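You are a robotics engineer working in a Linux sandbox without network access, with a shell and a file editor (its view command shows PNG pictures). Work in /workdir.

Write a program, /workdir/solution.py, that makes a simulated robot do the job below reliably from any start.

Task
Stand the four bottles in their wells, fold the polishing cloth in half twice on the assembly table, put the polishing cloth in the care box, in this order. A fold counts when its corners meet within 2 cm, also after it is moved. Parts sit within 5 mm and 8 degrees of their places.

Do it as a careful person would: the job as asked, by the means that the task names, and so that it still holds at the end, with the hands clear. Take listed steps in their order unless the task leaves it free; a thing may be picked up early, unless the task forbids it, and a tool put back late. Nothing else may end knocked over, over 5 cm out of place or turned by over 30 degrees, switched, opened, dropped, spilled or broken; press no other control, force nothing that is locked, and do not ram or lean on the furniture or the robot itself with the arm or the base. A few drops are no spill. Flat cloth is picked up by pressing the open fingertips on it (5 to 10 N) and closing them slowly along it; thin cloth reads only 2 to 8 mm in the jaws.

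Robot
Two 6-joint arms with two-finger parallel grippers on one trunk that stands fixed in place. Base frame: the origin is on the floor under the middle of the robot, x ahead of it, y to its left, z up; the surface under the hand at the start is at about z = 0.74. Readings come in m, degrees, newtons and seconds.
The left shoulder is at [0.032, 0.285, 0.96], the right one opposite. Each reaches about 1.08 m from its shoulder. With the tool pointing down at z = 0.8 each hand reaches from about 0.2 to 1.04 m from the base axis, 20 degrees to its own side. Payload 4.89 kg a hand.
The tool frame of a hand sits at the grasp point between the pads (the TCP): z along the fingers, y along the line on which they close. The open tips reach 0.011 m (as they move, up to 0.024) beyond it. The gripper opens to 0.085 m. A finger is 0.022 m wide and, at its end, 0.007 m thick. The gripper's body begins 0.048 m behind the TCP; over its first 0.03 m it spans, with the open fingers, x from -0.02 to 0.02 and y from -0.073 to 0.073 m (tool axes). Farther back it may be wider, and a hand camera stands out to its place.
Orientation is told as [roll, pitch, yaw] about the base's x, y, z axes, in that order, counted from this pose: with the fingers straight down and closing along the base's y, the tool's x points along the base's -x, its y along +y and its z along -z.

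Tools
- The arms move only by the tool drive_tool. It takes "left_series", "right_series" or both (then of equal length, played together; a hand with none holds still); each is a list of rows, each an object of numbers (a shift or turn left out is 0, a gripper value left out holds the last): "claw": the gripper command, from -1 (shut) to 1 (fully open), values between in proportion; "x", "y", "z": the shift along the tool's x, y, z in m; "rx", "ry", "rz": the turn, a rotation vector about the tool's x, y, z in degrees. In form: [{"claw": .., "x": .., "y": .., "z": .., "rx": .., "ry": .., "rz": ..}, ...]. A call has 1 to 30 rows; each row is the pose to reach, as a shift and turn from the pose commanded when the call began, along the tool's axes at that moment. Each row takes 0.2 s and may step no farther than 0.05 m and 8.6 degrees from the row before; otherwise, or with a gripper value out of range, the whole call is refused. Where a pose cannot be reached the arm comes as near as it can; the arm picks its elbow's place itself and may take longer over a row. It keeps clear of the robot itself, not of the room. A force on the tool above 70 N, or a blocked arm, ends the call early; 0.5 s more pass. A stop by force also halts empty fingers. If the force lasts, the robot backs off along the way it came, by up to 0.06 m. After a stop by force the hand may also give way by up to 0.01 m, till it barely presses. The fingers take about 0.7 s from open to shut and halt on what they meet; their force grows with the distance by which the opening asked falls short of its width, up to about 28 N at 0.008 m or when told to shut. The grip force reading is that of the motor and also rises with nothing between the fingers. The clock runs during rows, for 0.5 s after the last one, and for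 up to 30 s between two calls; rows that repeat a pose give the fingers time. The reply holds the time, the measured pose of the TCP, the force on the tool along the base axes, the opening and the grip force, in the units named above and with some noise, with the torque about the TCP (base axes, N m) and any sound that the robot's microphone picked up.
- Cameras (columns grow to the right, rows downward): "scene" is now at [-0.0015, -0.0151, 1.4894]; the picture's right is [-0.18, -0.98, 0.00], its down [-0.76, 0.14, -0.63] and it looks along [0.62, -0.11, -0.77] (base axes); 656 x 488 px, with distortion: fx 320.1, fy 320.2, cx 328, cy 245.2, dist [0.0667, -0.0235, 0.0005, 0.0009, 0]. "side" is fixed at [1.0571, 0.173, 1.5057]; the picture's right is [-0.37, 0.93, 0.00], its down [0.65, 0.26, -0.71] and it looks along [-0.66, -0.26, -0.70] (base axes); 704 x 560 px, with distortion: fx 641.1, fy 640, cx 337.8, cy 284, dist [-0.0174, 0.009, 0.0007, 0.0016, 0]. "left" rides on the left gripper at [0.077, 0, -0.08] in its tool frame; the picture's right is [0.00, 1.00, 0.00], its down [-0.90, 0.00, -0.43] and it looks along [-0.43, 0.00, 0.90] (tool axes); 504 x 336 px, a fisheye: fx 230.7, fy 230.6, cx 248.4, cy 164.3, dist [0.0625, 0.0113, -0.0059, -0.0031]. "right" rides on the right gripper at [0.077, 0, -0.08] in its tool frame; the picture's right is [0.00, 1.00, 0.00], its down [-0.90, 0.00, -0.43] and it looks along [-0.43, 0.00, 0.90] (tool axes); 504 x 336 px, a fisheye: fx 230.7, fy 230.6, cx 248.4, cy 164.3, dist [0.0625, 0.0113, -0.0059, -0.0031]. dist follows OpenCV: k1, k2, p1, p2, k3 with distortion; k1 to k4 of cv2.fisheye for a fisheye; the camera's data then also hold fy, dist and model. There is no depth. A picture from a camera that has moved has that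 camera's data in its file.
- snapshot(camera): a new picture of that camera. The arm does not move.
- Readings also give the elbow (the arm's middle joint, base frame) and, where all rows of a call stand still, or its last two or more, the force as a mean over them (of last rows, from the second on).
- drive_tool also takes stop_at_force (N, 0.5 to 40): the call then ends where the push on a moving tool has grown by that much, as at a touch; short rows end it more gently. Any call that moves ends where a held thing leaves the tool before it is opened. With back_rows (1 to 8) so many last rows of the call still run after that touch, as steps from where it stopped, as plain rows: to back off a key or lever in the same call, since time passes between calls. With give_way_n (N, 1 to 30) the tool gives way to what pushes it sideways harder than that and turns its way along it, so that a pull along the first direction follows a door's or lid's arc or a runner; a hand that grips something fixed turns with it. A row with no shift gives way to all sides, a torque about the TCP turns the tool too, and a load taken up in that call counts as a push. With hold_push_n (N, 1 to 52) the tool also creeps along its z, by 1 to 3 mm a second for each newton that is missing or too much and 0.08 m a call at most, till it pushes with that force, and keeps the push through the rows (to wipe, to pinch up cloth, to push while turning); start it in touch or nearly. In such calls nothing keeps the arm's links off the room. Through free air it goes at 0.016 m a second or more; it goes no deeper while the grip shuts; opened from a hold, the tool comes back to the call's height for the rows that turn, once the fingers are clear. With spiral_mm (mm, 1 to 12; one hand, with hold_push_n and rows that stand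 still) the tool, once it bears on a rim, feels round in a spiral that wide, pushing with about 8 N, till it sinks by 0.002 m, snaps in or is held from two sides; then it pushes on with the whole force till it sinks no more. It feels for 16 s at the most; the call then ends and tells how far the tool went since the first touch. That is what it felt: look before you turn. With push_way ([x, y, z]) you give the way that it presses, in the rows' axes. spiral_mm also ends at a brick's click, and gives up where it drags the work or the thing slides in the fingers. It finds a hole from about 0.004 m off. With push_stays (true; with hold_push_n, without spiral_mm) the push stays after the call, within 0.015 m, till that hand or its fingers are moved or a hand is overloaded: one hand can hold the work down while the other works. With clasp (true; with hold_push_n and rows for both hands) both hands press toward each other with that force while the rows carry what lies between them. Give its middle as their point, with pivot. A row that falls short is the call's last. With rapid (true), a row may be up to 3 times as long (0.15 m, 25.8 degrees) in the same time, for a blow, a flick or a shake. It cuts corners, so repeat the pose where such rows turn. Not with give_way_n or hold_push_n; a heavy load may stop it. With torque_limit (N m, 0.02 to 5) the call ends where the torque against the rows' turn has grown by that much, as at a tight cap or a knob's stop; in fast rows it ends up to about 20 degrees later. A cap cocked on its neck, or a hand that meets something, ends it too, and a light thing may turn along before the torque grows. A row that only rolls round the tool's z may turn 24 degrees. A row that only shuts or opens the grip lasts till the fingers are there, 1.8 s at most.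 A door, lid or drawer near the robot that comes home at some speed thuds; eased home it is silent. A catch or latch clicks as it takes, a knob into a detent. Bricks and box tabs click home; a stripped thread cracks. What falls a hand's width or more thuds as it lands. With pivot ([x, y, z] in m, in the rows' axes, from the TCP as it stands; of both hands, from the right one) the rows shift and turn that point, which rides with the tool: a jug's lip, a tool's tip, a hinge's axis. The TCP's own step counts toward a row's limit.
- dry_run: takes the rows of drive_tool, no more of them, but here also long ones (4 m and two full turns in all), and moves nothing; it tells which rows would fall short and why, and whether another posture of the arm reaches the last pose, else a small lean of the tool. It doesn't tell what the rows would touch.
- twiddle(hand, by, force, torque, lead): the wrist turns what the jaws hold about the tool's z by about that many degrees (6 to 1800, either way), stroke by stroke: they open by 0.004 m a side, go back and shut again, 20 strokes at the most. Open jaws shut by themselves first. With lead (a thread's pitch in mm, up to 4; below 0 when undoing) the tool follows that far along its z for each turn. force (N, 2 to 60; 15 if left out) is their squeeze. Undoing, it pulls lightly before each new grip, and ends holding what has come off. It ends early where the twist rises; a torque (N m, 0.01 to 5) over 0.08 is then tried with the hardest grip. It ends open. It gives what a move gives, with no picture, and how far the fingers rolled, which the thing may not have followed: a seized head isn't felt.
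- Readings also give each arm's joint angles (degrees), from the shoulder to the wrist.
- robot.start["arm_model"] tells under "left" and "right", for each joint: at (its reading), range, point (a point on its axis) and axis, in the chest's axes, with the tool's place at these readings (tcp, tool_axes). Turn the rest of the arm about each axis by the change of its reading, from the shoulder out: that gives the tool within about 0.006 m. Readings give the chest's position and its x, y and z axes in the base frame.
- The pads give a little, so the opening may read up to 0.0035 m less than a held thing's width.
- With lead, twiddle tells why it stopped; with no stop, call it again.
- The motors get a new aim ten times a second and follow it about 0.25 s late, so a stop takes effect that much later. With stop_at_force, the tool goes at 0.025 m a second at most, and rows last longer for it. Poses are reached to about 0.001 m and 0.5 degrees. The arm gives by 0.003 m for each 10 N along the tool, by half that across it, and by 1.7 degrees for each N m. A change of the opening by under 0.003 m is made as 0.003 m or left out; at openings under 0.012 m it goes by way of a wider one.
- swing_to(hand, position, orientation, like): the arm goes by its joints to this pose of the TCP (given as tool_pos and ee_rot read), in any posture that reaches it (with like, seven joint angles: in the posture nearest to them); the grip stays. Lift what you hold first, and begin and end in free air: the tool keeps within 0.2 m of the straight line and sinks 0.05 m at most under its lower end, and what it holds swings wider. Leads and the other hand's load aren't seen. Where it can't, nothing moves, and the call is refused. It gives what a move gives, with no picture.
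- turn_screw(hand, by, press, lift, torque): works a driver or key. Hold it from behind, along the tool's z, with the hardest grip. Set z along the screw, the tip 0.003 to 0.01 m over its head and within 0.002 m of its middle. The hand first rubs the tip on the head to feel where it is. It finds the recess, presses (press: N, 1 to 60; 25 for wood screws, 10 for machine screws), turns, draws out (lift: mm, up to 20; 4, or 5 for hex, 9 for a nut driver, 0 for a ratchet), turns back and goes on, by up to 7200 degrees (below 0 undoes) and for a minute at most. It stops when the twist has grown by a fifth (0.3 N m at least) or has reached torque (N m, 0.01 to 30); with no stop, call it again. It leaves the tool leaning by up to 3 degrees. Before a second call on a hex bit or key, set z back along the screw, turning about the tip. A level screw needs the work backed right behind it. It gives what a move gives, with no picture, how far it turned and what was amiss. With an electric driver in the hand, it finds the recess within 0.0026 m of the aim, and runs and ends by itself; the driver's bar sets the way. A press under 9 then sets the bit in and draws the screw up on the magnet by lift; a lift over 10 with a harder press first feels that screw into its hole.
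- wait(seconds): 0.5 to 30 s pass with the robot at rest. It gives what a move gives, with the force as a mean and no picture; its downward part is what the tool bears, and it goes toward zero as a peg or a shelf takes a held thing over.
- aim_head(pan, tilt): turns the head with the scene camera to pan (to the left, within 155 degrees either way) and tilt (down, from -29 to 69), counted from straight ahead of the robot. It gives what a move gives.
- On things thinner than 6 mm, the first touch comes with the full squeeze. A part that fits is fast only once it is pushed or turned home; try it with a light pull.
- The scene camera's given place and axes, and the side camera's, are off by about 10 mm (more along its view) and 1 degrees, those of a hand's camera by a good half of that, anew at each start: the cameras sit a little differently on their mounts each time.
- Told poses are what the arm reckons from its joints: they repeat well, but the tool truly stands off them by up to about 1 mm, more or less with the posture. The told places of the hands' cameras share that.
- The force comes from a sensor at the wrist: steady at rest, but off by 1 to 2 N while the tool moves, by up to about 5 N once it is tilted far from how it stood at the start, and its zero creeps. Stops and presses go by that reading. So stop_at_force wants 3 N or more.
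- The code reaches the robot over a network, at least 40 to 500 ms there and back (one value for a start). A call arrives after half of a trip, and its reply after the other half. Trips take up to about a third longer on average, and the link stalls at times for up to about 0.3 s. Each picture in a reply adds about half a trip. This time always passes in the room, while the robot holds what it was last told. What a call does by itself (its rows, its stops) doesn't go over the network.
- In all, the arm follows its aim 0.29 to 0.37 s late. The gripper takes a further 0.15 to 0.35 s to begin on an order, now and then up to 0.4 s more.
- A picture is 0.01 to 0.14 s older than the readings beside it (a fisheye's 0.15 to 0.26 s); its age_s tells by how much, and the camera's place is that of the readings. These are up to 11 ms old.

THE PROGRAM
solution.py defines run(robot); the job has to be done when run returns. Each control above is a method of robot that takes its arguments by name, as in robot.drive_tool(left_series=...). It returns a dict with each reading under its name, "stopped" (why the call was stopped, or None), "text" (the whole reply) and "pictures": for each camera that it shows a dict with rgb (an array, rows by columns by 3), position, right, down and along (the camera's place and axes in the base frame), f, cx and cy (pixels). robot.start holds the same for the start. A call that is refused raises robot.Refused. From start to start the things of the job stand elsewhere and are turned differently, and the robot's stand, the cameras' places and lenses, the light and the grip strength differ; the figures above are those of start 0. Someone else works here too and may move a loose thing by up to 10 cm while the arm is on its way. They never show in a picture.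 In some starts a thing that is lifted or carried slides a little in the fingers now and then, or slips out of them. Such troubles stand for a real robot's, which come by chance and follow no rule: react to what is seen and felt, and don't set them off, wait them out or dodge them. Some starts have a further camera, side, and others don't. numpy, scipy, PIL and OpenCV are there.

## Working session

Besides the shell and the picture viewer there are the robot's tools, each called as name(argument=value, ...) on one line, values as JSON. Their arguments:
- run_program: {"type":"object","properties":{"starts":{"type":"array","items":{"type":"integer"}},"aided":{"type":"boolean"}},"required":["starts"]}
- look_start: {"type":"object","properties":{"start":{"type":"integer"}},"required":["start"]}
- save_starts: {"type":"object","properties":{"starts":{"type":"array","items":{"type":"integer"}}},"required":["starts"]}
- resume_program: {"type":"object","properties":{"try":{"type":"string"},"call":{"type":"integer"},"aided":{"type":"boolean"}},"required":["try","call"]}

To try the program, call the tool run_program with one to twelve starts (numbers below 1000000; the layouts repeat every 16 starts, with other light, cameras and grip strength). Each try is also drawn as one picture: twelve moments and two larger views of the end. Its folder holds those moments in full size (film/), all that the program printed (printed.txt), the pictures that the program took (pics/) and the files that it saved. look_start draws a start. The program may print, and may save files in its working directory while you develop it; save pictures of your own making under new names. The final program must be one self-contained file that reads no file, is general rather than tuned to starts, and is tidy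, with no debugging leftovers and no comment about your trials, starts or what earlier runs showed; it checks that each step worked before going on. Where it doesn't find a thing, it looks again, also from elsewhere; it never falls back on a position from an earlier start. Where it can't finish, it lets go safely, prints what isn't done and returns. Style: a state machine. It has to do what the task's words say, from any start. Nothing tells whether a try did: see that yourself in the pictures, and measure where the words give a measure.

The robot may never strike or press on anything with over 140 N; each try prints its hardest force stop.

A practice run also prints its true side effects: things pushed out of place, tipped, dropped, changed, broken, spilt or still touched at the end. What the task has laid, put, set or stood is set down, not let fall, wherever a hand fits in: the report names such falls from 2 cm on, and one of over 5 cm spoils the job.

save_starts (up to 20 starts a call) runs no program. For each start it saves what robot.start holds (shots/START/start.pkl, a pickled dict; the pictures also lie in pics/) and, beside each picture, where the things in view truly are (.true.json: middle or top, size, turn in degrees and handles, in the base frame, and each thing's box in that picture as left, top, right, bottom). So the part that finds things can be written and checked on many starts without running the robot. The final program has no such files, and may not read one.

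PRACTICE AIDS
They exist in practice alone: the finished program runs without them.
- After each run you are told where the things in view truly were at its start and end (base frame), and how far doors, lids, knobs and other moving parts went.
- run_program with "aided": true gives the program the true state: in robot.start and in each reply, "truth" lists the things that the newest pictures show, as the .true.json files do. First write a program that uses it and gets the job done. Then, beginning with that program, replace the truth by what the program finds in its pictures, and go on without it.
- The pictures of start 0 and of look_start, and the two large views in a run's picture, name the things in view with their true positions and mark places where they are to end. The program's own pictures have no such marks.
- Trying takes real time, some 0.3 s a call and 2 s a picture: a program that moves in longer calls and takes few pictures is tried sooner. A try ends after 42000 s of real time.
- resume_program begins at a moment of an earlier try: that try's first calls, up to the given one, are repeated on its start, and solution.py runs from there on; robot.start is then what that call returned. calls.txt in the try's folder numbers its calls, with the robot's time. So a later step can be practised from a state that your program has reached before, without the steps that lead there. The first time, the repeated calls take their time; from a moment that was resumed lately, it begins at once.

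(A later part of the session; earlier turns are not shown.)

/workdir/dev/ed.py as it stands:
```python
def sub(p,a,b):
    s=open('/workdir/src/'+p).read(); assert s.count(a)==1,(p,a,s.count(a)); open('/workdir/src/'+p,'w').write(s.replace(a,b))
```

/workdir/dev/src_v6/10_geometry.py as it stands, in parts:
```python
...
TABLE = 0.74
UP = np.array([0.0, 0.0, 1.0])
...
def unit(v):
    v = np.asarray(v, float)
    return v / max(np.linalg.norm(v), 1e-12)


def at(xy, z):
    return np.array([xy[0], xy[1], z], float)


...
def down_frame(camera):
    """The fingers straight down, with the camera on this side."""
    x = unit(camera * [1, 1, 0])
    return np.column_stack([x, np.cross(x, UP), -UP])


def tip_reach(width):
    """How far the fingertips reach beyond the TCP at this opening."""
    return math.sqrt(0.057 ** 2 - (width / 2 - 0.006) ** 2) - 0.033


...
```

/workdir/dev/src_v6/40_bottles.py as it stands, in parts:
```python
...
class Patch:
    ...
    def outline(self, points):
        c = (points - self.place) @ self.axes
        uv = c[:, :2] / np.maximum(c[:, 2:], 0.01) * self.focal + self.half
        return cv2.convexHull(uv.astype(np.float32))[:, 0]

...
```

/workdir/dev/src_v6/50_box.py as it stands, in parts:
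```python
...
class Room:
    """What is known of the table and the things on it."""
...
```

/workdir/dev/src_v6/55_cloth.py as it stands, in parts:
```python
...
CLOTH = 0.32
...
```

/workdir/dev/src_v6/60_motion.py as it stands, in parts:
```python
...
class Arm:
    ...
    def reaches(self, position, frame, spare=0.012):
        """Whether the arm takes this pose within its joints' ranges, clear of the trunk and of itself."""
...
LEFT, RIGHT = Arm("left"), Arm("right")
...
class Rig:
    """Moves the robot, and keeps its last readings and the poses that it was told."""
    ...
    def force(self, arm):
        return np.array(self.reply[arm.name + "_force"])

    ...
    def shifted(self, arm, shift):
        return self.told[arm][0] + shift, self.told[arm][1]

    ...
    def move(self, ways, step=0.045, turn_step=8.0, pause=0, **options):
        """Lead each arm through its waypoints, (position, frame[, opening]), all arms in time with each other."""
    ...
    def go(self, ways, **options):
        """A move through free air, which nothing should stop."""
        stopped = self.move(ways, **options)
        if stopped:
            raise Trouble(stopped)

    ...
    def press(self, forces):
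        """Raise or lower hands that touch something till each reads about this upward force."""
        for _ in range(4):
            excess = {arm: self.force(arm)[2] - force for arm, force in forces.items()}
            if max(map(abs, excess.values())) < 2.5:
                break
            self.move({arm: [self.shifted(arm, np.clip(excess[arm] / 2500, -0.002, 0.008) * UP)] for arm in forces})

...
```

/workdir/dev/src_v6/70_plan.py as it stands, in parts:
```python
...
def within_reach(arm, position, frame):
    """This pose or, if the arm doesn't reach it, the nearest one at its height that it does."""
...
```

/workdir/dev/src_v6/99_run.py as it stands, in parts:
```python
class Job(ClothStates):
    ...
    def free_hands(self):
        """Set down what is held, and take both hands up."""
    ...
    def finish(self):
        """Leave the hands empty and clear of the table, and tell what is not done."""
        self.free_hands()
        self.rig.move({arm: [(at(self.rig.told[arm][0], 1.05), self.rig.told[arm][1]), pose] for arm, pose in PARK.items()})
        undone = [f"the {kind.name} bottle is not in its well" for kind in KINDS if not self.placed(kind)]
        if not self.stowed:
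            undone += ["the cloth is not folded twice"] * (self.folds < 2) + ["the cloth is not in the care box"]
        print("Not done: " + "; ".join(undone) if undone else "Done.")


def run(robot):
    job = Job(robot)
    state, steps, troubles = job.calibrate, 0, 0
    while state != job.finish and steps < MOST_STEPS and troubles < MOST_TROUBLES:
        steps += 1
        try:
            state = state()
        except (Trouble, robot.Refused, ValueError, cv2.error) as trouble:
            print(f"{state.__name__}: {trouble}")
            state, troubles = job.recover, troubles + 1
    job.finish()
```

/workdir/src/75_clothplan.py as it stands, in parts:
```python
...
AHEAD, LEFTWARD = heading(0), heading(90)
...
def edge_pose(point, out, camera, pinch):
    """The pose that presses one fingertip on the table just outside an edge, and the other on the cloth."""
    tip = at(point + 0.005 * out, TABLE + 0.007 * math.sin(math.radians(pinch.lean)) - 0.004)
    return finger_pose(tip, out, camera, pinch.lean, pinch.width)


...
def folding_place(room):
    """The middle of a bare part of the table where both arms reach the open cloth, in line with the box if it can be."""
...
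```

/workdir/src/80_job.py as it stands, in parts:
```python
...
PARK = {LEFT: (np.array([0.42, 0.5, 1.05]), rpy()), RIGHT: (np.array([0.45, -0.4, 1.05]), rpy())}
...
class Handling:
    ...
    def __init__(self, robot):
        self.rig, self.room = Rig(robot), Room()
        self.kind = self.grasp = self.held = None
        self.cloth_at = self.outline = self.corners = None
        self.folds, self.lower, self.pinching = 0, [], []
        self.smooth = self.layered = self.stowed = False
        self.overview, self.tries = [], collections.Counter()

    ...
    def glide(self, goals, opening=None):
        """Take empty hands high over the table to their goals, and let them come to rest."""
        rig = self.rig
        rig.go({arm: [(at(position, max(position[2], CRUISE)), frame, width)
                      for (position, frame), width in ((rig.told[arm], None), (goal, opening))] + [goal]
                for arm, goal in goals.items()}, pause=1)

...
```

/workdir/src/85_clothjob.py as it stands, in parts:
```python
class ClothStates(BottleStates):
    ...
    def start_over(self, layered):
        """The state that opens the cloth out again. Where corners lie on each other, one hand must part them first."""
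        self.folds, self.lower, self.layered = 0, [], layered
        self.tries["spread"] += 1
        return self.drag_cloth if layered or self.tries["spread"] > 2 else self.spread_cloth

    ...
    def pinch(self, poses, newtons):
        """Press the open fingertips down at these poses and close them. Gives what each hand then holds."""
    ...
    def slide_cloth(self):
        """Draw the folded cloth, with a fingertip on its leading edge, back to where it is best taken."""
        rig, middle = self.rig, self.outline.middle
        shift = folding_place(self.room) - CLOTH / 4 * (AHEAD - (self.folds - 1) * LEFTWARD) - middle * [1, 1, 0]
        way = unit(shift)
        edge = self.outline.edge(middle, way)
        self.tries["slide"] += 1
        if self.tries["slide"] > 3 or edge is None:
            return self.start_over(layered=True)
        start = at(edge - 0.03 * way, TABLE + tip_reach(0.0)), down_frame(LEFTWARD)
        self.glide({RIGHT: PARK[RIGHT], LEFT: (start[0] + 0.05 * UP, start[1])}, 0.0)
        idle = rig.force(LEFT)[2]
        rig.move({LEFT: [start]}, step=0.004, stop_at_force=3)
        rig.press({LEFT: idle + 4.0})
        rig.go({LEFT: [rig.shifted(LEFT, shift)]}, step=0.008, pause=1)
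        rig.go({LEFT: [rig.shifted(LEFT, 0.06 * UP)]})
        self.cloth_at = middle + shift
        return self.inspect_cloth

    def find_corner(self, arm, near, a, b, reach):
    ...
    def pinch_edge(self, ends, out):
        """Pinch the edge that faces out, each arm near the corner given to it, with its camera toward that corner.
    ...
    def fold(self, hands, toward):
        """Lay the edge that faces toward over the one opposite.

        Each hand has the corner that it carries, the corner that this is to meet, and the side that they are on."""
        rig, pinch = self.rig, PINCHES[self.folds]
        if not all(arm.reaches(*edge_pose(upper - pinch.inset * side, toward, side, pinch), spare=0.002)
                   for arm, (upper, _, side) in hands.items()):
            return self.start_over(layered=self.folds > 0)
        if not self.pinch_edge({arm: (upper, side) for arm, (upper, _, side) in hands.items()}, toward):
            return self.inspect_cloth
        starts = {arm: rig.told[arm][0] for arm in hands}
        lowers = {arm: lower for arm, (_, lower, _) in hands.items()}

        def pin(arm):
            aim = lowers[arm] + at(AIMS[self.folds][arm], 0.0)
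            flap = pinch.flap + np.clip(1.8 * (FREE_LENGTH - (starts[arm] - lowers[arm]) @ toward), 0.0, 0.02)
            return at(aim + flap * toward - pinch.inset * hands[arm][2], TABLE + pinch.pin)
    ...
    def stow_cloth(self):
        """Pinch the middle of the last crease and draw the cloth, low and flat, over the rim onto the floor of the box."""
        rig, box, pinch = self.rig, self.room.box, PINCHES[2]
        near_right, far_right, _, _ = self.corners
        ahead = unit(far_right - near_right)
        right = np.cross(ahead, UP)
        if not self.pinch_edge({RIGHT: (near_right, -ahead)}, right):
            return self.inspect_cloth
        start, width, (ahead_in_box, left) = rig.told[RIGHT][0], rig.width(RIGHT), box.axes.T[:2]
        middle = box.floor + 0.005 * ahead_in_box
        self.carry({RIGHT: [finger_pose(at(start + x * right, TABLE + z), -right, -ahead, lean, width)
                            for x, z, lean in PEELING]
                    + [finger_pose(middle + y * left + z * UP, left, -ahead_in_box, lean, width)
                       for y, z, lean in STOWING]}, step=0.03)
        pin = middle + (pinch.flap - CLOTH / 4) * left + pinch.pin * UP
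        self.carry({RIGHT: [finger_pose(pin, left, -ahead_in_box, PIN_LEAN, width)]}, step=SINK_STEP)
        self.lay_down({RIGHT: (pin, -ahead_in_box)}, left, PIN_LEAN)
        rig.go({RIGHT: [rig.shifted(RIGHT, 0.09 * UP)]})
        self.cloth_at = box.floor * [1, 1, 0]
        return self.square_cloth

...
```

```bash
cd /workdir; for r in 067_start45 063_start60 054_start34 071_start43; do echo "--- $r"; awk '/find_cloth/{exit} {print}' runs/$r/printed.txt | cut -c1-330; done
```

```text
--- 067_start45
[    0 real, t   0.0, call 0, pic 0] calibrate 
[   29 real, t   9.4, call 4, pic 2] survey 
   box [ 0.5862 -0.4853  0.    ] 0.0 | cleaner [ 0.6611 -0.161   0.7668] t90 m0.93 | sealer [ 0.4    -0.2962  0.8051] t0 m0.75 | polish [ 0.4923 -0.3022  0.7982] t0 m0.79 | filler [ 0.2427 -0.1832  0.775 ] t90 m0.66
[   67 real, t  16.9, call 10, pic 5] choose_bottle 
    sealer slant 0 merit 0.041 w 0.063 [ 0.4    -0.2962  0.8216] [ 0.  0. 60.]
[   74 real, t  16.9, call 10, pic 5] take_bottle sealer
[  125 real, t  34.4, call 12, pic 6] survey 
   box [ 0.5863 -0.4854  0.    ] -0.0 | cleaner [ 0.6614 -0.1611  0.767 ] t90 m0.93 | sealer [ 0.4002 -0.2963  0.8054] t0 m0.76 | polish [ 0.4924 -0.3023  0.7981] t0 m0.79 | filler [ 0.2347 -0.1849  0.7561] t90 m0.70
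[  165 real, t  43.6, call 18, pic 9] choose_bottle sealer
    sealer slant 0 merit 0.041 w 0.063 [ 0.4002 -0.2963  0.8219] [ 0.  0. 60.]
[  169 real, t  43.6, call 18, pic 9] take_bottle sealer
      play {'stop_at_force': 5} r(401 -296 82)F(-0.1 -0.2 0.1)w63.2 
    hold pic 11 found-planned [-1.1  0.   1.3] 0.6 deg m0.79  w 0.0403 ('err', array([ 0.2, -0.4, -0.6]), 0, 0.0)
[  249 real, t  67.8, call 25, pic 11] insert_bottle sealer
    hold pic 12 found-planned [-1.3  0.   1.8] 0.4 deg m0.73  w 0.0403 ('err', array([-0.4, -0.4, -1. ]), 0, 0.1)
      play {'stop_at_force': 5} r(587 -403 86)F(0.6 -0.2 0.9)w40.3 stopped in row 9 (right hand): the force on the tool changed by as muc
[  328 real, t  82.0, call 33, pic 13] check_well 
     m0.88
[  330 real, t  82.0, call 34, pic 14] choose_bottle sealer
    polish slant 0 merit 0.041 w 0.056 [ 0.4924 -0.3023  0.8091] [ 0.  0. 60.]
[  335 real, t  82.0, call 34, pic 14] take_bottle polish
      play {'stop_at_force': 5} r(492 -302 69)F(0.5 0.1 0.5)w56.4 
    hold pic 16 found-planned [-0.3  0.  -0.9] 2.1 deg m1.00  w 0.0332 ('err', array([ 0.3, -0.2, -0.6]), 0, 0.3)
[  401 real, t  98.4, call 41, pic 16] insert_bottle polish
    hold pic 17 found-planned [-0.2  0.  -1. ] 2.1 deg m1.00  w 0.0332 ('err', array([-0.4,  0.2,  0.2]), 0, 0.1)
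      play {'stop_at_force': 5} r(587 -521 74)F(0.4 -0.3 0.0)w33.2 stopped in row 9 (right hand): the force on the tool changed by as muc
[  484 real, t 116.1, call 49, pic 18] check_well 
     m0.80
[  487 real, t 116.1, call 50, pic 19] choose_bottle polish
    cleaner slant 50 merit 0.040 w 0.072 [ 0.6622 -0.1488  0.767 ] [ 0. 40. 86.]
[  488 real, t 116.1, call 50, pic 19] take_bottle cleaner
      play {'stop_at_force': 5} r(661 -149 29)F(0.3 -1.2 -0.5)w71.9 
    hold pic 21 found-planned [-0.  -0.   7.4] 0.0 deg m0.18  w 0.0487 ('err', array([0.2, 0.1, 5. ]), 90, 89.6)
[  543 real, t 131.5, call 57, pic 21] set_bottle_down cleaner
    hold pic 22 found-planned [-2.6  0.   4.5] 2.0 deg m0.93  w 0.0487 ('err', array([-1.2, -3.9,  0.5]), 0, 0.4)
      play {'stop_at_force': 3} r(674 -149 75)F(-0.2 -0.1 -0.7)w48.7 stopped in row 5 (right hand): the force on the tool changed by as muc
[  625 real, t 146.9, call 63, pic 22] choose_bottle cleaner
    cleaner slant 0 merit 0.041 w 0.072 [ 0.675 -0.15   0.826] [ 0. -0. 75.]
[  627 real, t 146.9, call 63, pic 22] take_bottle cleaner
      play {'stop_at_force': 5} r(675 -148 86)F(0.5 0.1 0.1)w72.5 
    hold pic 24 found-planned [-1.6  0.   2.2] 0.0 deg m0.65  w 0.0487 ('err', array([-0.6, -1.5,  0.1]), 0, 0.2)
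[  689 real, t 160.7, call 70, pic 24] insert_bottle cleaner
    hold pic 25 found-planned [-1.5  0.   1.5] 0.3 deg m0.81  w 0.0487 ('err', array([ 0. , -1.3,  0. ]), 0, 0.3)
      play {'stop_at_force': 5} r(587 -463 102)F(0.5 0.0 -1.8)w48.7 stopped in row 9 (right hand): the force on the tool changed by as muc
[  788 real, t 178.6, call 78, pic 26] check_well 
     m0.75
[  791 real, t 178.6, call 79, pic 27] choose_bottle cleaner
    filler slant 65 merit 0.033 w 0.050 [ 0.2209 -0.168   0.7694] [  0.  25. 129.]
[  792 real, t 178.6, call 79, pic 27] take_bottle filler
[  816 real, t 184.6, call 81, pic 28] survey 
   box [ 0.5867 -0.4856  0.    ] 0.1 | cleaner [ 0.5869 -0.4615  0.8176] t0 m0.79 | sealer [ 0.5869 -0.4033  0.8111] t0 m0.82 | polish [ 0.5873 -0.5208  0.8043] t0 m0.71 | filler [ 0.315  -0.3205  0.796 ] t0 m0.88
[  879 real, t 197.3, call 88, pic 31] choose_bottle filler
    filler slant 25 merit 0.010 w 0.050 [ 0.315  -0.3205  0.813 ] [   0.  -25. -105.]
[  879 real, t 197.3, call 88, pic 31] take_bottle filler
      play {'stop_at_force': 5} r(314 -317 73)F(0.5 -0.4 -0.9)w49.9 
    hold pic 33 found-planned [-3.5  0.   4.4] 4.3 deg m0.99  w 0.0285 ('err', array([1.5, 5.3, 3.5]), 0, 0.1)
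[  974 real, t 221.3, call 96, pic 33] set_bottle_down filler
    hold pic 34 found-planned [-3.7  0.   4.6] 4.3 deg m0.95  w 0.0285 ('err', array([1.2, 5.4, 2.9]), 0, 0.1)
      play {'stop_at_force': 3} r(450 -299 73)F(1.0 -0.5 0.3)w28.5 stopped in row 5 (right hand): the force on the tool changed by as muc
[ 1030 real, t 234.5, call 102, pic 34] choose_bottle filler
    filler slant 0 merit 0.041 w 0.050 [ 0.45 -0.3   0.81] [ 0.  0. 60.]
[ 1031 real, t 234.5, call 102, pic 34] take_bottle filler
      play {'stop_at_force': 5} r(448 -305 70)F(-0.3 0.9 0.2)w50.5 
    hold pic 36 found-planned [ 0.5  0.  -2.4] 2.4 deg m0.99  w 0.0288 ('err', array([-0.7, -0.5, -0.1]), 0, 0.1)
[ 1081 real, t 251.0, call 110, pic 36] insert_bottle filler
    hold pic 37 found-planned [ 1.   0.  -2.6] 2.1 deg m1.00  w 0.0288 ('err', array([ 0.2, -0.6,  0.3]), 0, 0.1)
      play {'stop_at_force': 5} r(588 -571 74)F(0.8 -0.5 0.7)w28.8 stopped in row 9 (right hand): the force on the tool changed by as muc
[ 1161 real, t 269.1, call 118, pic 38] check_well 
     m0.66
[ 1163 real, t 269.1, call 119, pic 39] choose_bottle filler
--- 063_start60
[    0 real, t   0.0, call 0, pic 0] calibrate 
[   34 real, t   8.9, call 4, pic 2] survey 
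   box [ 0.6349 -0.4353  0.    ] -0.0 | cleaner [ 0.3993 -0.2635  0.8137] t0 m0.90 | sealer [ 0.4078 -0.1241  0.7596] t90 m0.92 | polish [ 0.5838 -0.2311  0.7983] t0 m0.81 | filler [ 0.3765 -0.1572  0.7534] t90 m0.81
[   74 real, t  16.9, call 10, pic 5] choose_bottle 
    cleaner slant 0 merit 0.041 w 0.072 [ 0.3993 -0.2635  0.8377] [ 0.  0. 60.]
[   76 real, t  16.9, call 10, pic 5] take_bottle cleaner
      play {'stop_at_force': 5} r(399 -265 98)F(-0.5 -0.2 0.1)w72.0 
    hold pic 7 found-planned [-1.5  0.   0.2] 1.4 deg m0.66  w 0.0484 ('err', array([-1.3, -1.3, -0.1]), 0, 0.1)
[  172 real, t  40.2, call 17, pic 7] insert_bottle cleaner
    hold pic 8 found-planned [-2.  0.  3.] 0.0 deg m0.48  w 0.0484 ('err', array([-0.9, -2. ,  0.2]), 0, 0.1)
      play {'stop_at_force': 5} r(636 -413 102)F(-0.3 0.0 -1.1)w48.4 stopped in row 9 (right hand): the force on the tool changed by as muc
[  283 real, t  57.8, call 25, pic 9] check_well 
     m0.92
[  285 real, t  57.8, call 26, pic 10] choose_bottle cleaner
    polish slant 0 merit 0.041 w 0.056 [ 0.5838 -0.2311  0.8093] [ 0.  0. 60.]
[  287 real, t  57.8, call 26, pic 10] take_bottle polish
      play {'stop_at_force': 5} r(584 -231 68)F(-0.5 -0.3 0.2)w56.8 
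    hold pic 12 found-planned [-0.5  0.  -1.3] 2.1 deg m0.71  w 0.0332 ('err', array([-0.6, -0.2, -1.7]), 0, 0.4)
[  351 real, t  72.6, call 33, pic 12] insert_bottle polish
    hold pic 13 found-planned [-0.3  0.  -1.9] 2.4 deg m0.71  w 0.0332 ('err', array([-0.7, -0.2, -1.9]), 0, 0.4)
      play {'stop_at_force': 5} r(636 -470 73)F(-0.3 0.0 1.2)w33.2 stopped in row 9 (right hand): the force on the tool changed by as muc
[  444 real, t  89.9, call 41, pic 14] check_well 
     m0.82
[  448 real, t  89.9, call 42, pic 15] choose_bottle polish
[  449 real, t  89.9, call 42, pic 15] make_room 
      play {'stop_at_force': 3} r(408 -133 58)F(-0.3 0.1 0.8)w31.2 stopped in row 5 (right hand): the force on the tool changed by as muc
    slid sealer {'name': 'sealer bottle', 'centre': [0.407, -0.124, 0.761], 'size': [0.042, 0.042, 0.109], 'yaw': -167.0, 'tilt': 90, 'foot_top_z': [0.731, 0.79]}
[  538 real, t 113.5, call 48, pic 16] survey 
   box [ 0.6351 -0.4347  0.    ] 0.1 | cleaner [ 0.6353 -0.4108  0.8176] t0 m0.89 | sealer [ 0.4051 -0.1231  0.7588] t90 m0.91 | polish [ 0.635  -0.469   0.8051] t0 m0.73 | filler [ 0.3767 -0.1574  0.754 ] t90 m0.85
[  580 real, t 123.1, call 54, pic 19] choose_bottle sealer
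[  581 real, t 123.1, call 54, pic 19] make_room 
      play {'stop_at_force': 3} r(408 -131 56)F(-0.1 -0.2 1.0)w31.2 stopped in row 5 (right hand): the force on the tool changed by as muc
    slid sealer {'name': 'sealer bottle', 'centre': [0.386, -0.038, 0.761], 'size': [0.042, 0.042, 0.109], 'yaw': -167.0, 'tilt': 90, 'foot_top_z': [0.731, 0.79]}
[  682 real, t 153.0, call 60, pic 20] survey 
   box [ 0.6351 -0.4345  0.    ] 0.0 | cleaner [ 0.6353 -0.4108  0.8175] t0 m0.89 | sealer [ 0.385  -0.0377  0.7598] t90 m0.78 | polish [ 0.635 -0.469  0.805] t0 m0.72 | filler [ 0.3763 -0.1574  0.7539] t90 m0.85
[  721 real, t 162.6, call 66, pic 23] choose_bottle sealer
    filler slant 50 merit 0.041 w 0.050 [ 0.3734 -0.1455  0.7685] [  0.  40. 104.]
[  722 real, t 162.6, call 66, pic 23] take_bottle filler
      play {'stop_at_force': 5} r(375 -146 29)F(0.0 -1.2 -0.2)w50.4 
    hold pic 25 found-planned [ 0.1  0.  -2.8] 4.0 deg m0.63  w 0.0284 ('err', array([-0.2, -1.1,  0.8]), 90, 90.2)
[  776 real, t 182.8, call 73, pic 25] set_bottle_down filler
    hold pic 26 found-planned [-0.6  0.  -0.5] 0.0 deg m0.89  w 0.0284 ('err', array([-0.7, -0.4, -0.5]), 0, 0.3)
      play {'stop_at_force': 3} r(386 -172 52)F(0.7 -1.4 0.1)w28.4 stopped in row 5 (right hand): the force on the tool changed by as muc
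[  826 real, t 198.1, call 79, pic 26] choose_bottle filler
    filler slant 0 merit 0.041 w 0.050 [ 0.4   -0.175  0.798] [ 0.  0. 75.]
[  827 real, t 198.1, call 79, pic 26] take_bottle filler
      play {'stop_at_force': 5} r(400 -177 58)F(-0.3 -0.7 0.2)w50.4 
    hold pic 28 found-planned [ 0.2 -0.  -2.2] 2.5 deg m0.98  w 0.0284 ('err', array([-0.3, -1.8,  0. ]), 0, 0.1)
[  873 real, t 212.9, call 86, pic 28] insert_bottle filler
    hold pic 29 found-planned [ 0.5 -0.  -2.3] 2.3 deg m1.00  w 0.0284 ('err', array([-0.5, -0.9, -0.4]), 0, 0.4)
      play {'stop_at_force': 5} r(636 -520 74)F(0.2 -0.4 1.1)w28.4 stopped in row 9 (right hand): the force on the tool changed by as muc
[  951 real, t 231.8, call 94, pic 30] check_well 
     m0.67
[  954 real, t 231.8, call 95, pic 31] choose_bottle filler
    sealer slant 45 merit 0.034 w 0.063 [ 0.3767 -0.0021  0.7669] [  0.  45. 103.]
[  955 real, t 231.8, call 95, pic 31] take_bottle sealer
      play {'stop_at_force': 5} r(379 -2 28)F(0.1 -1.5 -0.1)w63.1 
    hold pic 33 found-planned [-0.5 -0.   1.2] 0.0 deg m0.59  w 0.0400 ('err', array([-0.2,  0.8,  0.7]), 90, 89.7)
[ 1000 real, t 247.1, call 102, pic 33] set_bottle_down sealer
    hold pic 34 found-planned [-0.7 -0.   1.3] 0.0 deg m0.45  w 0.0400 ('err', array([-0.3, -0.6,  0.3]), 1, 0.1)
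      play {'stop_at_force': 3} r(374 19 92)F(-0.3 -0.9 0.3)w40.0 stopped in row 5 (right hand): the force on the tool changed by as muc
[ 1065 real, t 261.9, call 108, pic 34] choose_bottle sealer
    sealer slant 0 merit 0.041 w 0.063 [0.375 0.025 0.811] [ -0.   0. 105.]
[ 1065 real, t 261.9, call 108, pic 34] take_bottle sealer
      play {'stop_at_force': 5} r(375 25 71)F(0.1 -0.4 0.5)w63.1 
    hold pic 36 found-planned [-1.6  0.   3.2] 0.0 deg m0.33  w 0.0405 ('err', array([ 0.1, -1.1,  0.7]), 0, 0.3)
[ 1114 real, t 275.5, call 115, pic 36] insert_bottle sealer
    hold pic 37 found-planned [-1.6  0.   3.2] 0.0 deg m0.35  w 0.0405 ('err', array([ 0.2, -1.6,  0.5]), 0, 0.2)
      play {'stop_at_force': 5} r(637 -352 87)F(0.1 -0.4 0.5)w40.5 stopped in row 9 (right hand): the force on the tool changed by as muc
[ 1192 real, t 294.0, call 123, pic 38] check_well 
     m0.88
[ 1194 real, t 294.0, call 124, pic 39] choose_bottle sealer
--- 054_start34
[    0 real, t   0.0, call 0, pic 0] calibrate 
[   31 real, t   6.8, call 4, pic 2] survey 
   box [ 0.7865 -0.2864  0.    ] 0.1 | cleaner [ 0.8009 -0.0757  0.8134] t0 m0.55 | sealer [ 0.5323 -0.1289  0.8042] t0 m0.80 | polish [ 0.6093 -0.0586  0.7968] t0 m0.46 | filler [ 0.5206 -0.0616  0.7894] t0 m0.63
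[   73 real, t  13.3, call 10, pic 5] choose_bottle 
    cleaner slant 0 merit 0.041 w 0.072 [ 0.8009 -0.0757  0.8374] [ 0.  0. 75.]
[   74 real, t  13.3, call 10, pic 5] take_bottle cleaner
      play {'stop_at_force': 5} r(802 -76 98)F(0.0 0.1 0.6)w72.5 
    hold pic 7 found-planned [-1.1  0.   0.9] 1.0 deg m0.99  w 0.0487 ('err', array([ 0.2, -0.9, -0.1]), 0, 0.2)
[  152 real, t  35.4, call 17, pic 7] insert_bottle cleaner
    hold pic 8 found-planned [-1.3  0.   2.1] 0.5 deg m1.00  w 0.0487 ('err', array([ 0. , -0.4,  0.2]), 0, 0.2)
      play {'stop_at_force': 5} r(787 -263 102)F(0.0 1.2 -2.1)w48.7 stopped in row 9 (right hand): the force on the tool changed by as muc
[  221 real, t  47.6, call 25, pic 9] check_well 
     m0.90
[  223 real, t  47.6, call 26, pic 10] choose_bottle cleaner
    sealer slant 0 merit 0.041 w 0.063 [ 0.5323 -0.1289  0.8207] [ 0.  0. 75.]
[  224 real, t  47.6, call 26, pic 10] take_bottle sealer
      play {'stop_at_force': 5} r(533 -129 80)F(-0.3 -0.1 0.3)w63.2 
    hold pic 12 found-planned [-2.8  0.   1.6] 0.0 deg m0.94  w 0.0399 ('err', array([ 0.1, -1.5, -2.6]), 0, 0.1)
[  278 real, t  61.0, call 33, pic 12] insert_bottle sealer
    hold pic 13 found-planned [-2.4  0.   0.1] 0.7 deg m0.94  w 0.0399 ('err', array([-0.3, -1.3, -2.4]), 0, 0.2)
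      play {'stop_at_force': 5} r(787 -204 84)F(0.1 0.9 0.1)w39.9 stopped in row 9 (right hand): the force on the tool changed by as muc
[  357 real, t  74.2, call 41, pic 14] check_well 
     m0.89
[  360 real, t  74.2, call 42, pic 15] choose_bottle sealer
    polish slant 0 merit 0.041 w 0.056 [ 0.6093 -0.0586  0.8078] [ 0.  0. 75.]
[  360 real, t  74.2, call 42, pic 15] take_bottle polish
[  378 real, t  78.1, call 44, pic 16] survey 
   box [ 0.7869 -0.2869  0.    ] 0.2 | cleaner [ 0.7873 -0.2629  0.8171] t0 m0.88 | sealer [ 0.7865 -0.2025  0.8084] t0 m0.86 | polish [ 0.6091 -0.0585  0.7965] t0 m0.47 | filler [ 0.5208 -0.0619  0.7899] t0 m0.68
[  419 real, t  86.1, call 50, pic 19] choose_bottle polish
    polish slant 0 merit 0.041 w 0.056 [ 0.6091 -0.0585  0.8075] [ 0.  0. 75.]
[  419 real, t  86.1, call 50, pic 19] take_bottle polish
[  458 real, t  97.7, call 52, pic 20] survey 
   box [ 0.7868 -0.2869  0.    ] -0.1 | cleaner [ 0.7869 -0.2632  0.819 ] t0 m0.89 | sealer [ 0.7861 -0.2033  0.8105] t0 m0.84 | polish [ 0.609  -0.0589  0.7967] t0 m0.46 | filler [ 0.5207 -0.0622  0.7899] t0 m0.71
[  504 real, t 105.9, call 58, pic 23] choose_bottle polish
    filler slant 0 merit 0.041 w 0.050 [ 0.5207 -0.0622  0.8069] [ 0.  0. 90.]
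[  504 real, t 105.9, call 58, pic 23] take_bottle filler
      play {'stop_at_force': 5} r(522 -61 68)F(0.1 0.4 -0.2)w50.4 
    hold pic 25 found-planned [ 1.4  0.  -4.2] 2.5 deg m1.00  w 0.0283 ('err', array([ 0.3,  0.1, -1.4]), 0, 0.2)
[  587 real, t 127.1, call 65, pic 25] insert_bottle filler
    hold pic 26 found-planned [2.3 0.  1.2] 1.9 deg m0.82  w 0.0283 ('err', array([-0.1,  1.1,  3.5]), 0, 0.2)
      play {'stop_at_force': 5} r(787 -371 78)F(0.2 0.8 0.8)w28.3 stopped in row 9 (right hand): the force on the tool changed by as muc
[  667 real, t 144.1, call 73, pic 27] check_well 
     m0.76
[  669 real, t 144.1, call 74, pic 28] choose_bottle filler
    polish slant 0 merit 0.041 w 0.056 [ 0.609  -0.0589  0.8077] [ 0.  0. 90.]
[  669 real, t 144.1, call 74, pic 28] take_bottle polish
      play {'stop_at_force': 5} r(608 -58 67)F(0.2 0.5 0.2)w56.5 
    hold pic 30 found-planned [-1.7  0.   1. ] 0.0 deg m1.00  w 0.0332 ('err', array([ 0.6, -0.7, -2.1]), 0, 0.2)
[  708 real, t 156.5, call 81, pic 30] insert_bottle polish
    hold pic 31 found-planned [-1.1  0.  -0. ] 0.3 deg m1.00  w 0.0332 ('err', array([-0.2, -0.3, -2.9]), 0, 0.3)
      play {'stop_at_force': 5} r(787 -322 72)F(0.1 0.8 -0.1)w33.2 stopped in row 9 (right hand): the force on the tool changed by as muc
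[  769 real, t 170.6, call 89, pic 32] check_well 
     m0.71
[  772 real, t 170.6, call 90, pic 33] choose_bottle polish
--- 071_start43
[    0 real, t   0.0, call 0, pic 0] calibrate 
[   24 real, t   6.8, call 4, pic 2] survey 
   box [ 0.6356 -0.2853  0.    ] -0.0 | cleaner [0.5663 0.0531 0.7645] t90 m0.94 | sealer [ 0.6753 -0.1071  0.8058] t0 m0.72 | polish [0.4005 0.009  0.7551] t90 m0.75 | filler [ 0.5624 -0.137   0.7922] t0 m0.77
[   55 real, t  13.8, call 10, pic 5] choose_bottle 
    sealer slant 0 merit 0.041 w 0.063 [ 0.6753 -0.1071  0.8223] [ 0.  0. 75.]
[   63 real, t  13.8, call 10, pic 5] take_bottle sealer
      play {'stop_at_force': 5} r(676 -107 82)F(0.1 0.0 -0.1)w63.2 
    hold pic 7 found-planned [-0.8  0.   0.7] 0.8 deg m0.86  w 0.0408 ('err', array([-0.1,  0.1, -0.3]), 0, 0.2)
[  126 real, t  33.0, call 17, pic 7] insert_bottle sealer
    hold pic 8 found-planned [-0.9  0.   0.6] 0.9 deg m0.89  w 0.0408 ('err', array([ 0.4, -0.3, -0.8]), 0, 0.2)
      play {'stop_at_force': 5} r(637 -203 86)F(0.1 -0.7 1.1)w40.8 stopped in row 9 (right hand): the force on the tool changed by as muc
[  181 real, t  44.2, call 25, pic 9] check_well 
     m0.87
[  183 real, t  44.2, call 26, pic 10] choose_bottle sealer
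    filler slant 0 merit 0.041 w 0.050 [ 0.5624 -0.137   0.8092] [ 0.  0. 75.]
[  184 real, t  44.2, call 26, pic 10] take_bottle filler
      play {'stop_at_force': 5} r(563 -137 69)F(-0.1 0.2 0.3)w50.8 
    hold pic 12 found-planned [-1.1  0.  23. ] 3.3 deg m1.00 ADOPTED w 0.0260 ('err', array([-0.8, -1.8,  3.8]), 0, 3.1)
[  226 real, t  56.0, call 33, pic 12] insert_bottle filler
    hold pic 13 found-planned [ 0.3  0.  23.1] 2.2 deg m0.79  w 0.0260 ('err', array([-0.7, -1.6,  3.7]), 3, 0.1)
      play {'stop_at_force': 5} r(637 -367 101)F(0.4 -0.4 0.7)w26.0 stopped in row 9 (right hand): the force on the tool changed by as muc
[  279 real, t  69.8, call 41, pic 14] check_well 
     m0.80
[  281 real, t  69.8, call 42, pic 15] choose_bottle filler
    cleaner slant 50 merit 0.041 w 0.072 [0.5664 0.0547 0.7665] [ 0. 40. 88.]
[  282 real, t  69.8, call 42, pic 15] take_bottle cleaner
      play {'stop_at_force': 5} r(568 54 26)F(1.2 0.8 -0.3)w72.8 
    hold pic 17 found-planned [ 0.1 -0.   0.1] 0.0 deg m1.00  w 0.0488 ('err', array([-0.3,  0.1, -0.9]), 90, 90.0)
[  374 real, t  83.6, call 49, pic 17] set_bottle_down cleaner
    hold pic 18 found-planned [-0.  -0.   0.1] 0.0 deg m0.77  w 0.0488 ('err', array([0.3, 1.1, 0.6]), 1, 0.1)
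      play {'stop_at_force': 3} r(576 49 64)F(0.1 -0.9 1.2)w48.8 stopped in row 5 (right hand): the force on the tool changed by as muc
[  421 real, t  94.2, call 55, pic 18] choose_bottle cleaner
    cleaner slant 0 merit 0.041 w 0.072 [0.575 0.05  0.826] [ 0. -0. 90.]
[  422 real, t  94.2, call 55, pic 18] take_bottle cleaner
      play {'stop_at_force': 5} r(576 48 86)F(-0.1 0.2 0.0)w72.0 
    hold pic 20 found-planned [-1.1  0.   0.3] 1.0 deg m1.00  w 0.0491 ('err', array([-0.1, -1. ,  0. ]), 0, 0.1)
[  466 real, t 107.8, call 62, pic 20] insert_bottle cleaner
    hold pic 21 found-planned [-1.   0.   0.4] 0.9 deg m1.00  w 0.0491 ('err', array([-0.1, -1.4,  0. ]), 0, 0.0)
      play {'stop_at_force': 5} r(637 -263 102)F(0.2 0.2 -2.2)w49.1 stopped in row 9 (right hand): the force on the tool changed by as muc
[  530 real, t 120.8, call 70, pic 22] check_well 
     m0.84
[  532 real, t 120.8, call 71, pic 23] choose_bottle cleaner
    polish slant 50 merit 0.040 w 0.056 [0.4005 0.02   0.7681] [-0. 40. 90.]
[  533 real, t 120.8, call 71, pic 23] take_bottle polish
      play {'stop_at_force': 5} r(403 22 27)F(1.2 0.5 -0.6)w56.8 
    hold pic 25 found-planned [ 2.5 -0.  -1.2] 0.0 deg m1.00  w 0.0335 ('err', array([-0.2,  1.9, -3.2]), 90, 90.3)
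[  577 real, t 133.5, call 78, pic 25] set_bottle_down polish
    hold pic 26 found-planned [ 2.2 -0.  -1.1] 0.0 deg m0.92  w 0.0335 ('err', array([3.1, 1.4, 1.7]), 1, 0.5)
      play {'stop_at_force': 3} r(414 24 60)F(0.0 -0.4 2.7)w33.5 stopped in row 5 (right hand): the force on the tool changed by as muc
[  622 real, t 145.3, call 84, pic 26] choose_bottle polish
    polish slant 0 merit 0.041 w 0.056 [0.425 0.025 0.798] [  0.   0. 105.]
[  622 real, t 145.3, call 84, pic 26] take_bottle polish
      play {'stop_at_force': 5} r(423 24 58)F(0.1 -0.4 0.2)w56.4 
    hold pic 28 found-planned [-1.5  0.  -0. ] 1.8 deg m0.98  w 0.0335 ('err', array([ 0.3, -0.9, -0.3]), 0, 0.1)
[  674 real, t 159.6, call 92, pic 28] insert_bottle polish
    hold pic 29 found-planned [-1.5  0.  -0. ] 1.8 deg m1.00  w 0.0335 ('err', array([-0.1, -1.2,  0. ]), 0, 0.3)
      play {'stop_at_force': 5} r(637 -321 74)F(0.5 0.0 1.0)w33.5 stopped in row 9 (right hand): the force on the tool changed by as muc
[  744 real, t 173.6, call 100, pic 30] check_well 
     m0.68
[  746 real, t 173.6, call 101, pic 31] choose_bottle polish
```

```bash
cd /workdir; python3 - <<'E'
import sys; sys.path.insert(0,'dev')
from ed import sub
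sub('85_clothjob.py',"""        rig, middle = self.rig, self.outline.middle
        shift = folding_place(self.room) - CLOTH / 4 * (AHEAD - (self.folds - 1) * LEFTWARD) - middle * [1, 1, 0]
        way = unit(shift)
        edge = self.outline.edge(middle, way)
        self.tries["slide"] += 1
        if self.tries["slide"] > 3 or edge is None:
            return self.start_over(layered=True)
        start = at(edge - 0.03 * way, TABLE + tip_reach(0.0)), down_frame(LEFTWARD)
        self.glide({RIGHT: PARK[RIGHT], LEFT: (start[0] + 0.05 * UP, start[1])}, 0.0)
        idle = rig.force(LEFT)[2]
        rig.move({LEFT: [start]}, step=0.004, stop_at_force=3)
        rig.press({LEFT: idle + 4.0})
        rig.go({LEFT: [rig.shifted(LEFT, shift)]}, step=0.008, pause=1)
        rig.go({LEFT: [rig.shifted(LEFT, 0.06 * UP)]})
        self.cloth_at = middle + shift
        return self.inspect_cloth
""","""        rig, middle, ring = self.rig, self.outline.middle, self.outline.ring
        shift = folding_place(self.room) - CLOTH / 4 * (AHEAD - (self.folds - 1) * LEFTWARD) - middle
        edge = ring[np.argmax((ring - middle) @ shift / np.linalg.norm(ring - middle, axis=1))]
        spot, frame = at(edge - 0.035 * unit(shift), TABLE + tip_reach(0.0)), down_frame(LEFTWARD)
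        self.tries["slide"] += 1
        if self.tries["slide"] > 3 or not LEFT.reaches(spot + 0.07 * UP, frame, spare=0.002):
            return self.start_over(layered=True)
        self.glide({RIGHT: PARK[RIGHT], LEFT: (spot + 0.05 * UP, frame)}, 0.0)
        idle = rig.force(LEFT)[2]
        rig.move({LEFT: [(spot, frame)]}, step=0.004, stop_at_force=3)
        rig.press({LEFT: idle + 4.0})
        rig.go({LEFT: [rig.shifted(LEFT, shift)]}, step=0.008, pause=1)
        rig.go({LEFT: [rig.shifted(LEFT, 0.06 * UP)]})
        self.cloth_at = middle + shift
        return self.inspect_cloth
""")
sub('85_clothjob.py',"""            return self.start_over(layered=self.folds > 0)
        if not self.pinch_edge({arm: (upper""","""            return self.slide_cloth if self.folds else self.start_over(layered=False)
        if not self.pinch_edge({arm: (upper""")
sub('85_clothjob.py',"""        if not self.pinch_edge({RIGHT: (near_right, -ahead)}, right):""","""        if not RIGHT.reaches(*edge_pose(near_right + pinch.inset * ahead, right, -ahead, pinch), spare=0.002):
            return self.slide_cloth
        if not self.pinch_edge({RIGHT: (near_right, -ahead)}, right):""")
sub('99_run.py','''        """Leave the hands empty and clear of the table, and tell what is not done."""
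        self.free_hands()
        self.rig.move({arm: [(at(self.rig.told[arm][0], 1.05), self.rig.told[arm][1]), pose] for arm, pose in PARK.items()})
        undone''','''        """Leave the hands empty and clear of the table, and tell what is not done."""
        rig = self.rig
        for _ in range(3):
            try:
                self.free_hands()
                rig.go({arm: [within_reach(arm, at(rig.told[arm][0], 1.05), rig.told[arm][1]), pose]
                        for arm, pose in PARK.items()})
                break
            except self.mishaps as trouble:
                print(f"finish: {trouble}")
        undone''')
sub('99_run.py',"except (Trouble, robot.Refused, ValueError, cv2.error) as trouble:","except job.mishaps as trouble:")
sub('80_job.py',"""        self.rig, self.room = Rig(robot), Room()
""","""        self.rig, self.room = Rig(robot), Room()
        self.mishaps = Trouble, robot.Refused, ValueError, IndexError, cv2.error
""")
E
cat src/70_plan.py; cat dev/t_plan.py
```

```text
# ---------------------------------------------------------------- planning around things

CRUISE = 0.94


def to_tool(bottle, pose):
    return bottle.moved(pose[1].T, -pose[1].T @ pose[0])


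def from_tool(held, pose):
    return held.moved(pose[1], pose[0])


def pose_for(held, frame, foot):
    """The tool pose, in this frame, that puts a held bottle's foot at that place."""
    return foot - frame @ held.foot, frame


def within_reach(arm, position, frame):
    """This pose or, if the arm doesn't reach it, the nearest one at its height that it does."""
    out = (position - arm.base) * [1, 1, 0]
    for _ in range(30):
        if arm.reaches(position, frame, spare=0.02):
            break
        position = position + 0.02 * unit(out) * (1 if np.linalg.norm(out) < 0.4 else -1)
    return position, frame


def clearance(room, arm, pose, width, skip=None, load=None, cloth=True):
    """The least room that the hand, the wrist and a held bottle have in this pose."""
    position, frame = pose
    fingers = position + finger_points(round(width, 3)) @ frame.T
    body = np.vstack([position + HAND_BODY @ frame.T, arm.links(position, frame)])
    gaps = [room.distance(fingers, skip).min(), room.distance(body, skip).min() - 0.002,
            fingers[:, 2].min() - TABLE + 0.006, body[:, 2].min() - TABLE - 0.004]
    if cloth:
        gaps += [room.over(room.cloth, fingers).min(), room.over(room.cloth, body).min() + 0.012]
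    if load is not None:
        points = from_tool(load, pose).place(np.vstack([load.kind.body[::3], load.kind.cap[::3]]))
        gaps += [room.distance(points, skip).min(), room.over(room.cloth, points).min(), points[:, 2].min() - TABLE]
    return min(gaps)


def route(room, arm, start, goal, width, load=None, gap=0.018):
    """Waypoints (up, across, down) that keep clear of things; None if there are none.

    A bottle is carried as low as can be. An empty hand crosses above any bottle, wherever that may be put."""
    skip = None if load is None else load.kind
    low = min(start[0][2], goal[0][2])
    heights = np.arange(low, max(1.1, low + 0.01), 0.02)
    for height in heights if load is not None else sorted(heights, key=lambda z: (z < CRUISE - 0.02, abs(z - CRUISE))):
        a, b = [(at(p, max(p[2], height)), frame) for p, frame in (start, goal)]
        way, rows = between(arm, a, b, 0.025, 12.0)
        poses = [way(s) for s in np.linspace(0, 1, rows + 1)]
        if all(arm.reaches(*pose, spare=0.003) for pose in poses[1:]) and \
                all(clearance(room, arm, pose, width, skip, load) > gap for pose in poses[::-1]):
            return [pose for pose, end in ((a, start), (b, goal)) if pose[0][2] > end[0][2] + 1e-6] + [goal]
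    return None


class Grasp:
    """A way to take a bottle; slant is the angle between the fingers' direction and the bottle's axis."""

    def __init__(self, bottle, pose, width, slant, merit):
        self.pose, self.width, self.slant, self.merit = pose, width, slant, merit
        self.held = to_tool(bottle, pose)


def grasp_pose(room, bottle, frame, height):
    """The tool pose in this frame whose fingers cross the axis at that height, tips clear of what is under them."""
    position = bottle.along(height)
    tips = finger_points(round(2 * bottle.kind.radius, 3)) @ frame.T
    floor = bottle.place(bottle.kind.body)[:, 2].min()
    floor = max(TABLE, floor - 0.012) if floor < TABLE + 0.007 else floor
    short = max(0.0, floor + 0.0035 - (position[2] + tips[:, 2].min()))
    return position - frame[:, 2] * short / max(-frame[2, 2], 0.3), frame


def grasps(room, bottle):
    """The ways to take this bottle that are in reach and clear of things, the best first."""
    kind, found = bottle.kind, []
    top_hold = max(kind.height - 0.038, 0.058)
    if bottle.tilt < 45:
        sides = [unit(np.cross(bottle.axis, heading(a))) for a in range(0, 360, 15)]
        options = [(0, top_hold, 0.03), (25, top_hold, 0.0), (40, top_hold - 0.005, -0.01)]
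    else:
        sides = [sign * unit(np.cross(bottle.axis, UP)) for sign in (1, -1)]
        options = [(slant, share * kind.height, worth - 0.01 * abs(share - 0.5))
                   for slant, worth in ((50, 0.03), (45, 0.029), (57, 0.028), (65, 0.024), (90, 0.0), (110, -0.01),
                                        (130, -0.02))
                   for share in (0.3, 0.4, 0.5, 0.6, 0.69, 0.77)
                   if (slant >= 90 or share > 0.35) and share * kind.height < kind.height - 0.024]
    for slant, height, worth in options:
        if bottle.tilt < 45 and slant and any(g.merit > 0.033 for g in found):
            break
        for side in sides:
            toward = np.cross(side, bottle.axis)
            toward *= -1 if bottle.tilt >= 45 and toward[2] > 0 else 1
            z = toward * math.sin(math.radians(slant)) - bottle.axis * math.cos(math.radians(slant))
            pose = grasp_pose(room, bottle, np.column_stack([np.cross(side, z), side, z]), height)
            if not (RIGHT.reaches(*pose) and RIGHT.reaches(pose[0] + 0.07 * UP, pose[1], spare=0.004)):
                continue
            body = pose[0] + HAND_BODY @ pose[1].T
            if bottle.distance(body).min() < 0.004:
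                continue
            for gap in (0.011, 0.006):
                width = min(OPEN, 2 * kind.radius + 2 * gap)
                room_left = min(clearance(room, RIGHT, (pose[0] + lift * UP, pose[1]), width, kind) for lift in (0, 0.03))
                if room_left > 0.002:
                    merit = worth + min(room_left, gap) - 2e-5 * abs(abs(RIGHT.roll(*pose)) - 60)
                    found.append(Grasp(bottle, pose, width, slant, merit))
    return sorted(found, key=lambda g: -g.merit)


def slides(room, bottle):
    """The ways to slide a lying bottle with the fingertips astride its back, as (cost, tool pose, shift)."""
    kind, width = bottle.kind, 1.5 * bottle.kind.radius
    position = bottle.along(0.42 * kind.height) + (0.66 * kind.radius + tip_reach(width)) * UP
    frames = [frame for frame in (down_frame(bottle.axis), down_frame(-bottle.axis))
              if RIGHT.reaches(position, frame) and clearance(room, RIGHT, (position, frame), width, kind) > 0.001]
    skin = bottle.place(np.vstack([drum(kind.radius, (0.0, kind.height - CAP_HEIGHT), 0.012, 12), kind.cap]))
    inland = ndimage.distance_transform_edt(room.table) * room.grid.cell
    least_gap = min(room.distance(skin, kind).min(), 0.004) - 0.0015
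    found = []
    for shift in np.array([reach * turn(UP, a) @ frames[0][:, 0] for reach in (0.03, 0.06, 0.09)
                           for a in range(0, 360, 30)] if frames else []):
        swept = skin + np.linspace(0.1, 1, 10)[:, None, None] * shift
        pushed = room.at(room.cloth, swept).max()
        if room.distance(swept, kind).min() > least_gap and pushed < 0.045 and RIGHT.reaches(position + shift, frames[0]) \
                and room.at(inland, bottle.middle + shift) > 0.055:
            found.append((0.05 * np.linalg.norm(shift) + 0.2 * pushed, (position, frames[0]), shift))
    return found


def best_slide(room, kinds):
    """The slide of one of these bottles after which one of them is best taken: its kind, tool pose and shift."""
    best = -np.inf, None
    for kind in kinds:
        bottle = room.bottles[kind.name]
        for cost, pose, shift in slides(room, bottle) if bottle.tilt > 45 else []:
            room.bottles[kind.name] = bottle.moved(np.eye(3), shift)
            merit = max([grasp.merit for other in kinds for grasp in grasps(room, room.bottles[other.name])], default=-np.inf)
            if merit - cost > best[0]:
                best = merit - cost, (kind, pose, shift)
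        room.bottles[kind.name] = bottle
    return best[1]


def frames_for(held, frame, axis, step):
    """Tool frames that lay the held bottle along the axis, turned about the upright in steps."""
    swung = turn_onto(frame @ held.axis, axis) @ frame
    return [turn(UP, a) @ swung for a in np.arange(0, 360, step)]


def free_spots(room, kind, near, reach):
    """Places on the table or the board with this much room around them, the nearest first."""
    points = room.grid.points(TABLE)[::5, ::5]
    inland = ndimage.distance_transform_edt(room.table & (room.cloth == 0) & (room.clutter == 0))[::5, ::5]
    board = room.board.off_board(points)
    points[..., 2] = np.where(board < 0, BOARD_TOP, TABLE)
    good = (inland * room.grid.cell > reach + 0.02) & (room.box.outside(points) > reach + 0.025)
    good &= (board > reach + 0.008) | (board < -reach - 0.008)
    span = np.linalg.norm((points - RIGHT.base)[..., :2], axis=-1)
    good &= (span > 0.4) & (span < 0.83)
    for other in room.others(kind):
        good &= other.distance(points + 0.015 * UP) > reach + 0.035
    spots = points[good]
    return spots[np.argsort(np.linalg.norm(spots - at(near, TABLE), axis=1))]


def upright_place(room, held, pose):
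    """A tool pose that stands the held bottle on a free spot; None if there is none."""
    kind, best = held.kind, (-np.inf, None)
    frames = frames_for(held, pose[1], UP, 20)
    for count, spot in enumerate(free_spots(room, kind, pose[0], kind.radius)[:150]):
        if best[1] is not None and count >= 20:
            break
        for frame in frames:
            goal = pose_for(held, frame, spot)
            cost = 0.04 * np.linalg.norm(goal[0] - pose[0]) + 1e-4 * abs(RIGHT.roll(*goal) - RIGHT.roll(*pose))
            if 0.025 - cost > best[0] and RIGHT.reaches(*goal, spare=0.03) and \
                    RIGHT.reaches(goal[0] + 0.1 * UP - 0.05 * frame[:, 2], frame):
                room_left = clearance(room, RIGHT, goal, OPEN, kind)
                if room_left > 0.008 and min(room_left, 0.025) - cost > best[0]:
                    best = min(room_left, 0.025) - cost, goal
    return best[1]


def lying_place(room, held, pose):
    """A tool pose that lays the held bottle down where it can be taken at a slant and stood up."""
    kind = held.kind
    frames = frames_for(held, pose[1], unit(pose[1] @ held.axis * [1, 1, 0]), 30)
    frames.sort(key=lambda frame: angle_between_frames(frame, pose[1]))
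    for spot in free_spots(room, kind, pose[0], kind.height / 2)[:60:2]:
        for frame in frames:
            axis = frame @ held.axis
            laid = Bottle(kind, spot + kind.radius * UP - axis * kind.height / 2, axis)
            goal = pose_for(held, frame, laid.foot)
            if RIGHT.reaches(*goal, spare=0.03) and clearance(room, RIGHT, goal, 2 * kind.radius + 0.02, kind) > 0.004:
                again = next(iter(grasps(room, laid)), None)
                if again and again.slant < 60 and again.merit > 0.033 and upright_place(room, again.held, again.pose):
                    return goal
    return None


def well_frame(room, held, pose):
    """The tool frame in which the held bottle goes into its well with the most room for the hand."""
    best, width = (0.001, None), 2 * held.kind.radius + 0.01
    for frame in frames_for(held, pose[1], UP, 10):
        goal = pose_for(held, frame, room.box.well(held.kind))
        if RIGHT.reaches(*goal) and RIGHT.reaches(goal[0] + 0.14 * UP, frame):
            merit = min(clearance(room, RIGHT, goal, width, held.kind), 0.012)
            merit += 0.002 * abs(frame[:, 1] @ room.box.axes[:, 0]) - 5e-6 * abs(RIGHT.roll(*goal) - RIGHT.roll(*pose))
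            if merit > best[0]:
                best = merit, frame
    return best[1]
import sys,time; sys.path.insert(0,'/workdir/dev')
from data import *
S=lib(); F=fixes(S)
for s in map(int,sys.argv[1:]) if sys.argv[1:] else STARTS:
    T=alltruth(s); shots=[shot(S,F,s,n) for n in('a_right','e_right','f_right','a_left')]; t0=time.time()
    R=S.Room(); b=S.refine_box(shots[:2],S.find_box(shots[:2]),S.KINDS)[0]
    R.box=R.board=b; R.map_table(shots); R.map_cloth(shots)
    for k in S.KINDS:
        x=S.find_bottle(shots[:3],k,R); t=T[k.name+' bottle']
        if x is None or np.linalg.norm(x.middle-t['centre'])>0.005: print('  BAD',k.name,x and (x.middle-t['centre'],x.match))
        if x: R.bottles[k.name]=x
    R.map_table(shots); R.map_cloth(shots); o=[]
    for k in S.KINDS:
        if k.name not in R.bottles: continue
        t0=time.time(); G=S.grasps(R,R.bottles[k.name])
        if not G: o.append(k.name+' nograsp'); continue
        g=G[0]; u=S.well_frame(R,g.held,g.pose) if g.slant==0 else S.upright_place(R,g.held,g.pose) if g.slant<90 else S.lying_place(R,g.held,g.pose)
        o.append('%s s%d m%.3f %s %s %.1fs'%(k.name[:3],g.slant,g.merit,S.to_rpy(g.pose[1]).round(),None if u is None else S.to_rpy(u).round() if g.slant==0 else (u[0].round(2).tolist(),S.to_rpy(u[1]).round().tolist()),time.time()-t0))
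    print(s,'\n    '.join(o))
```

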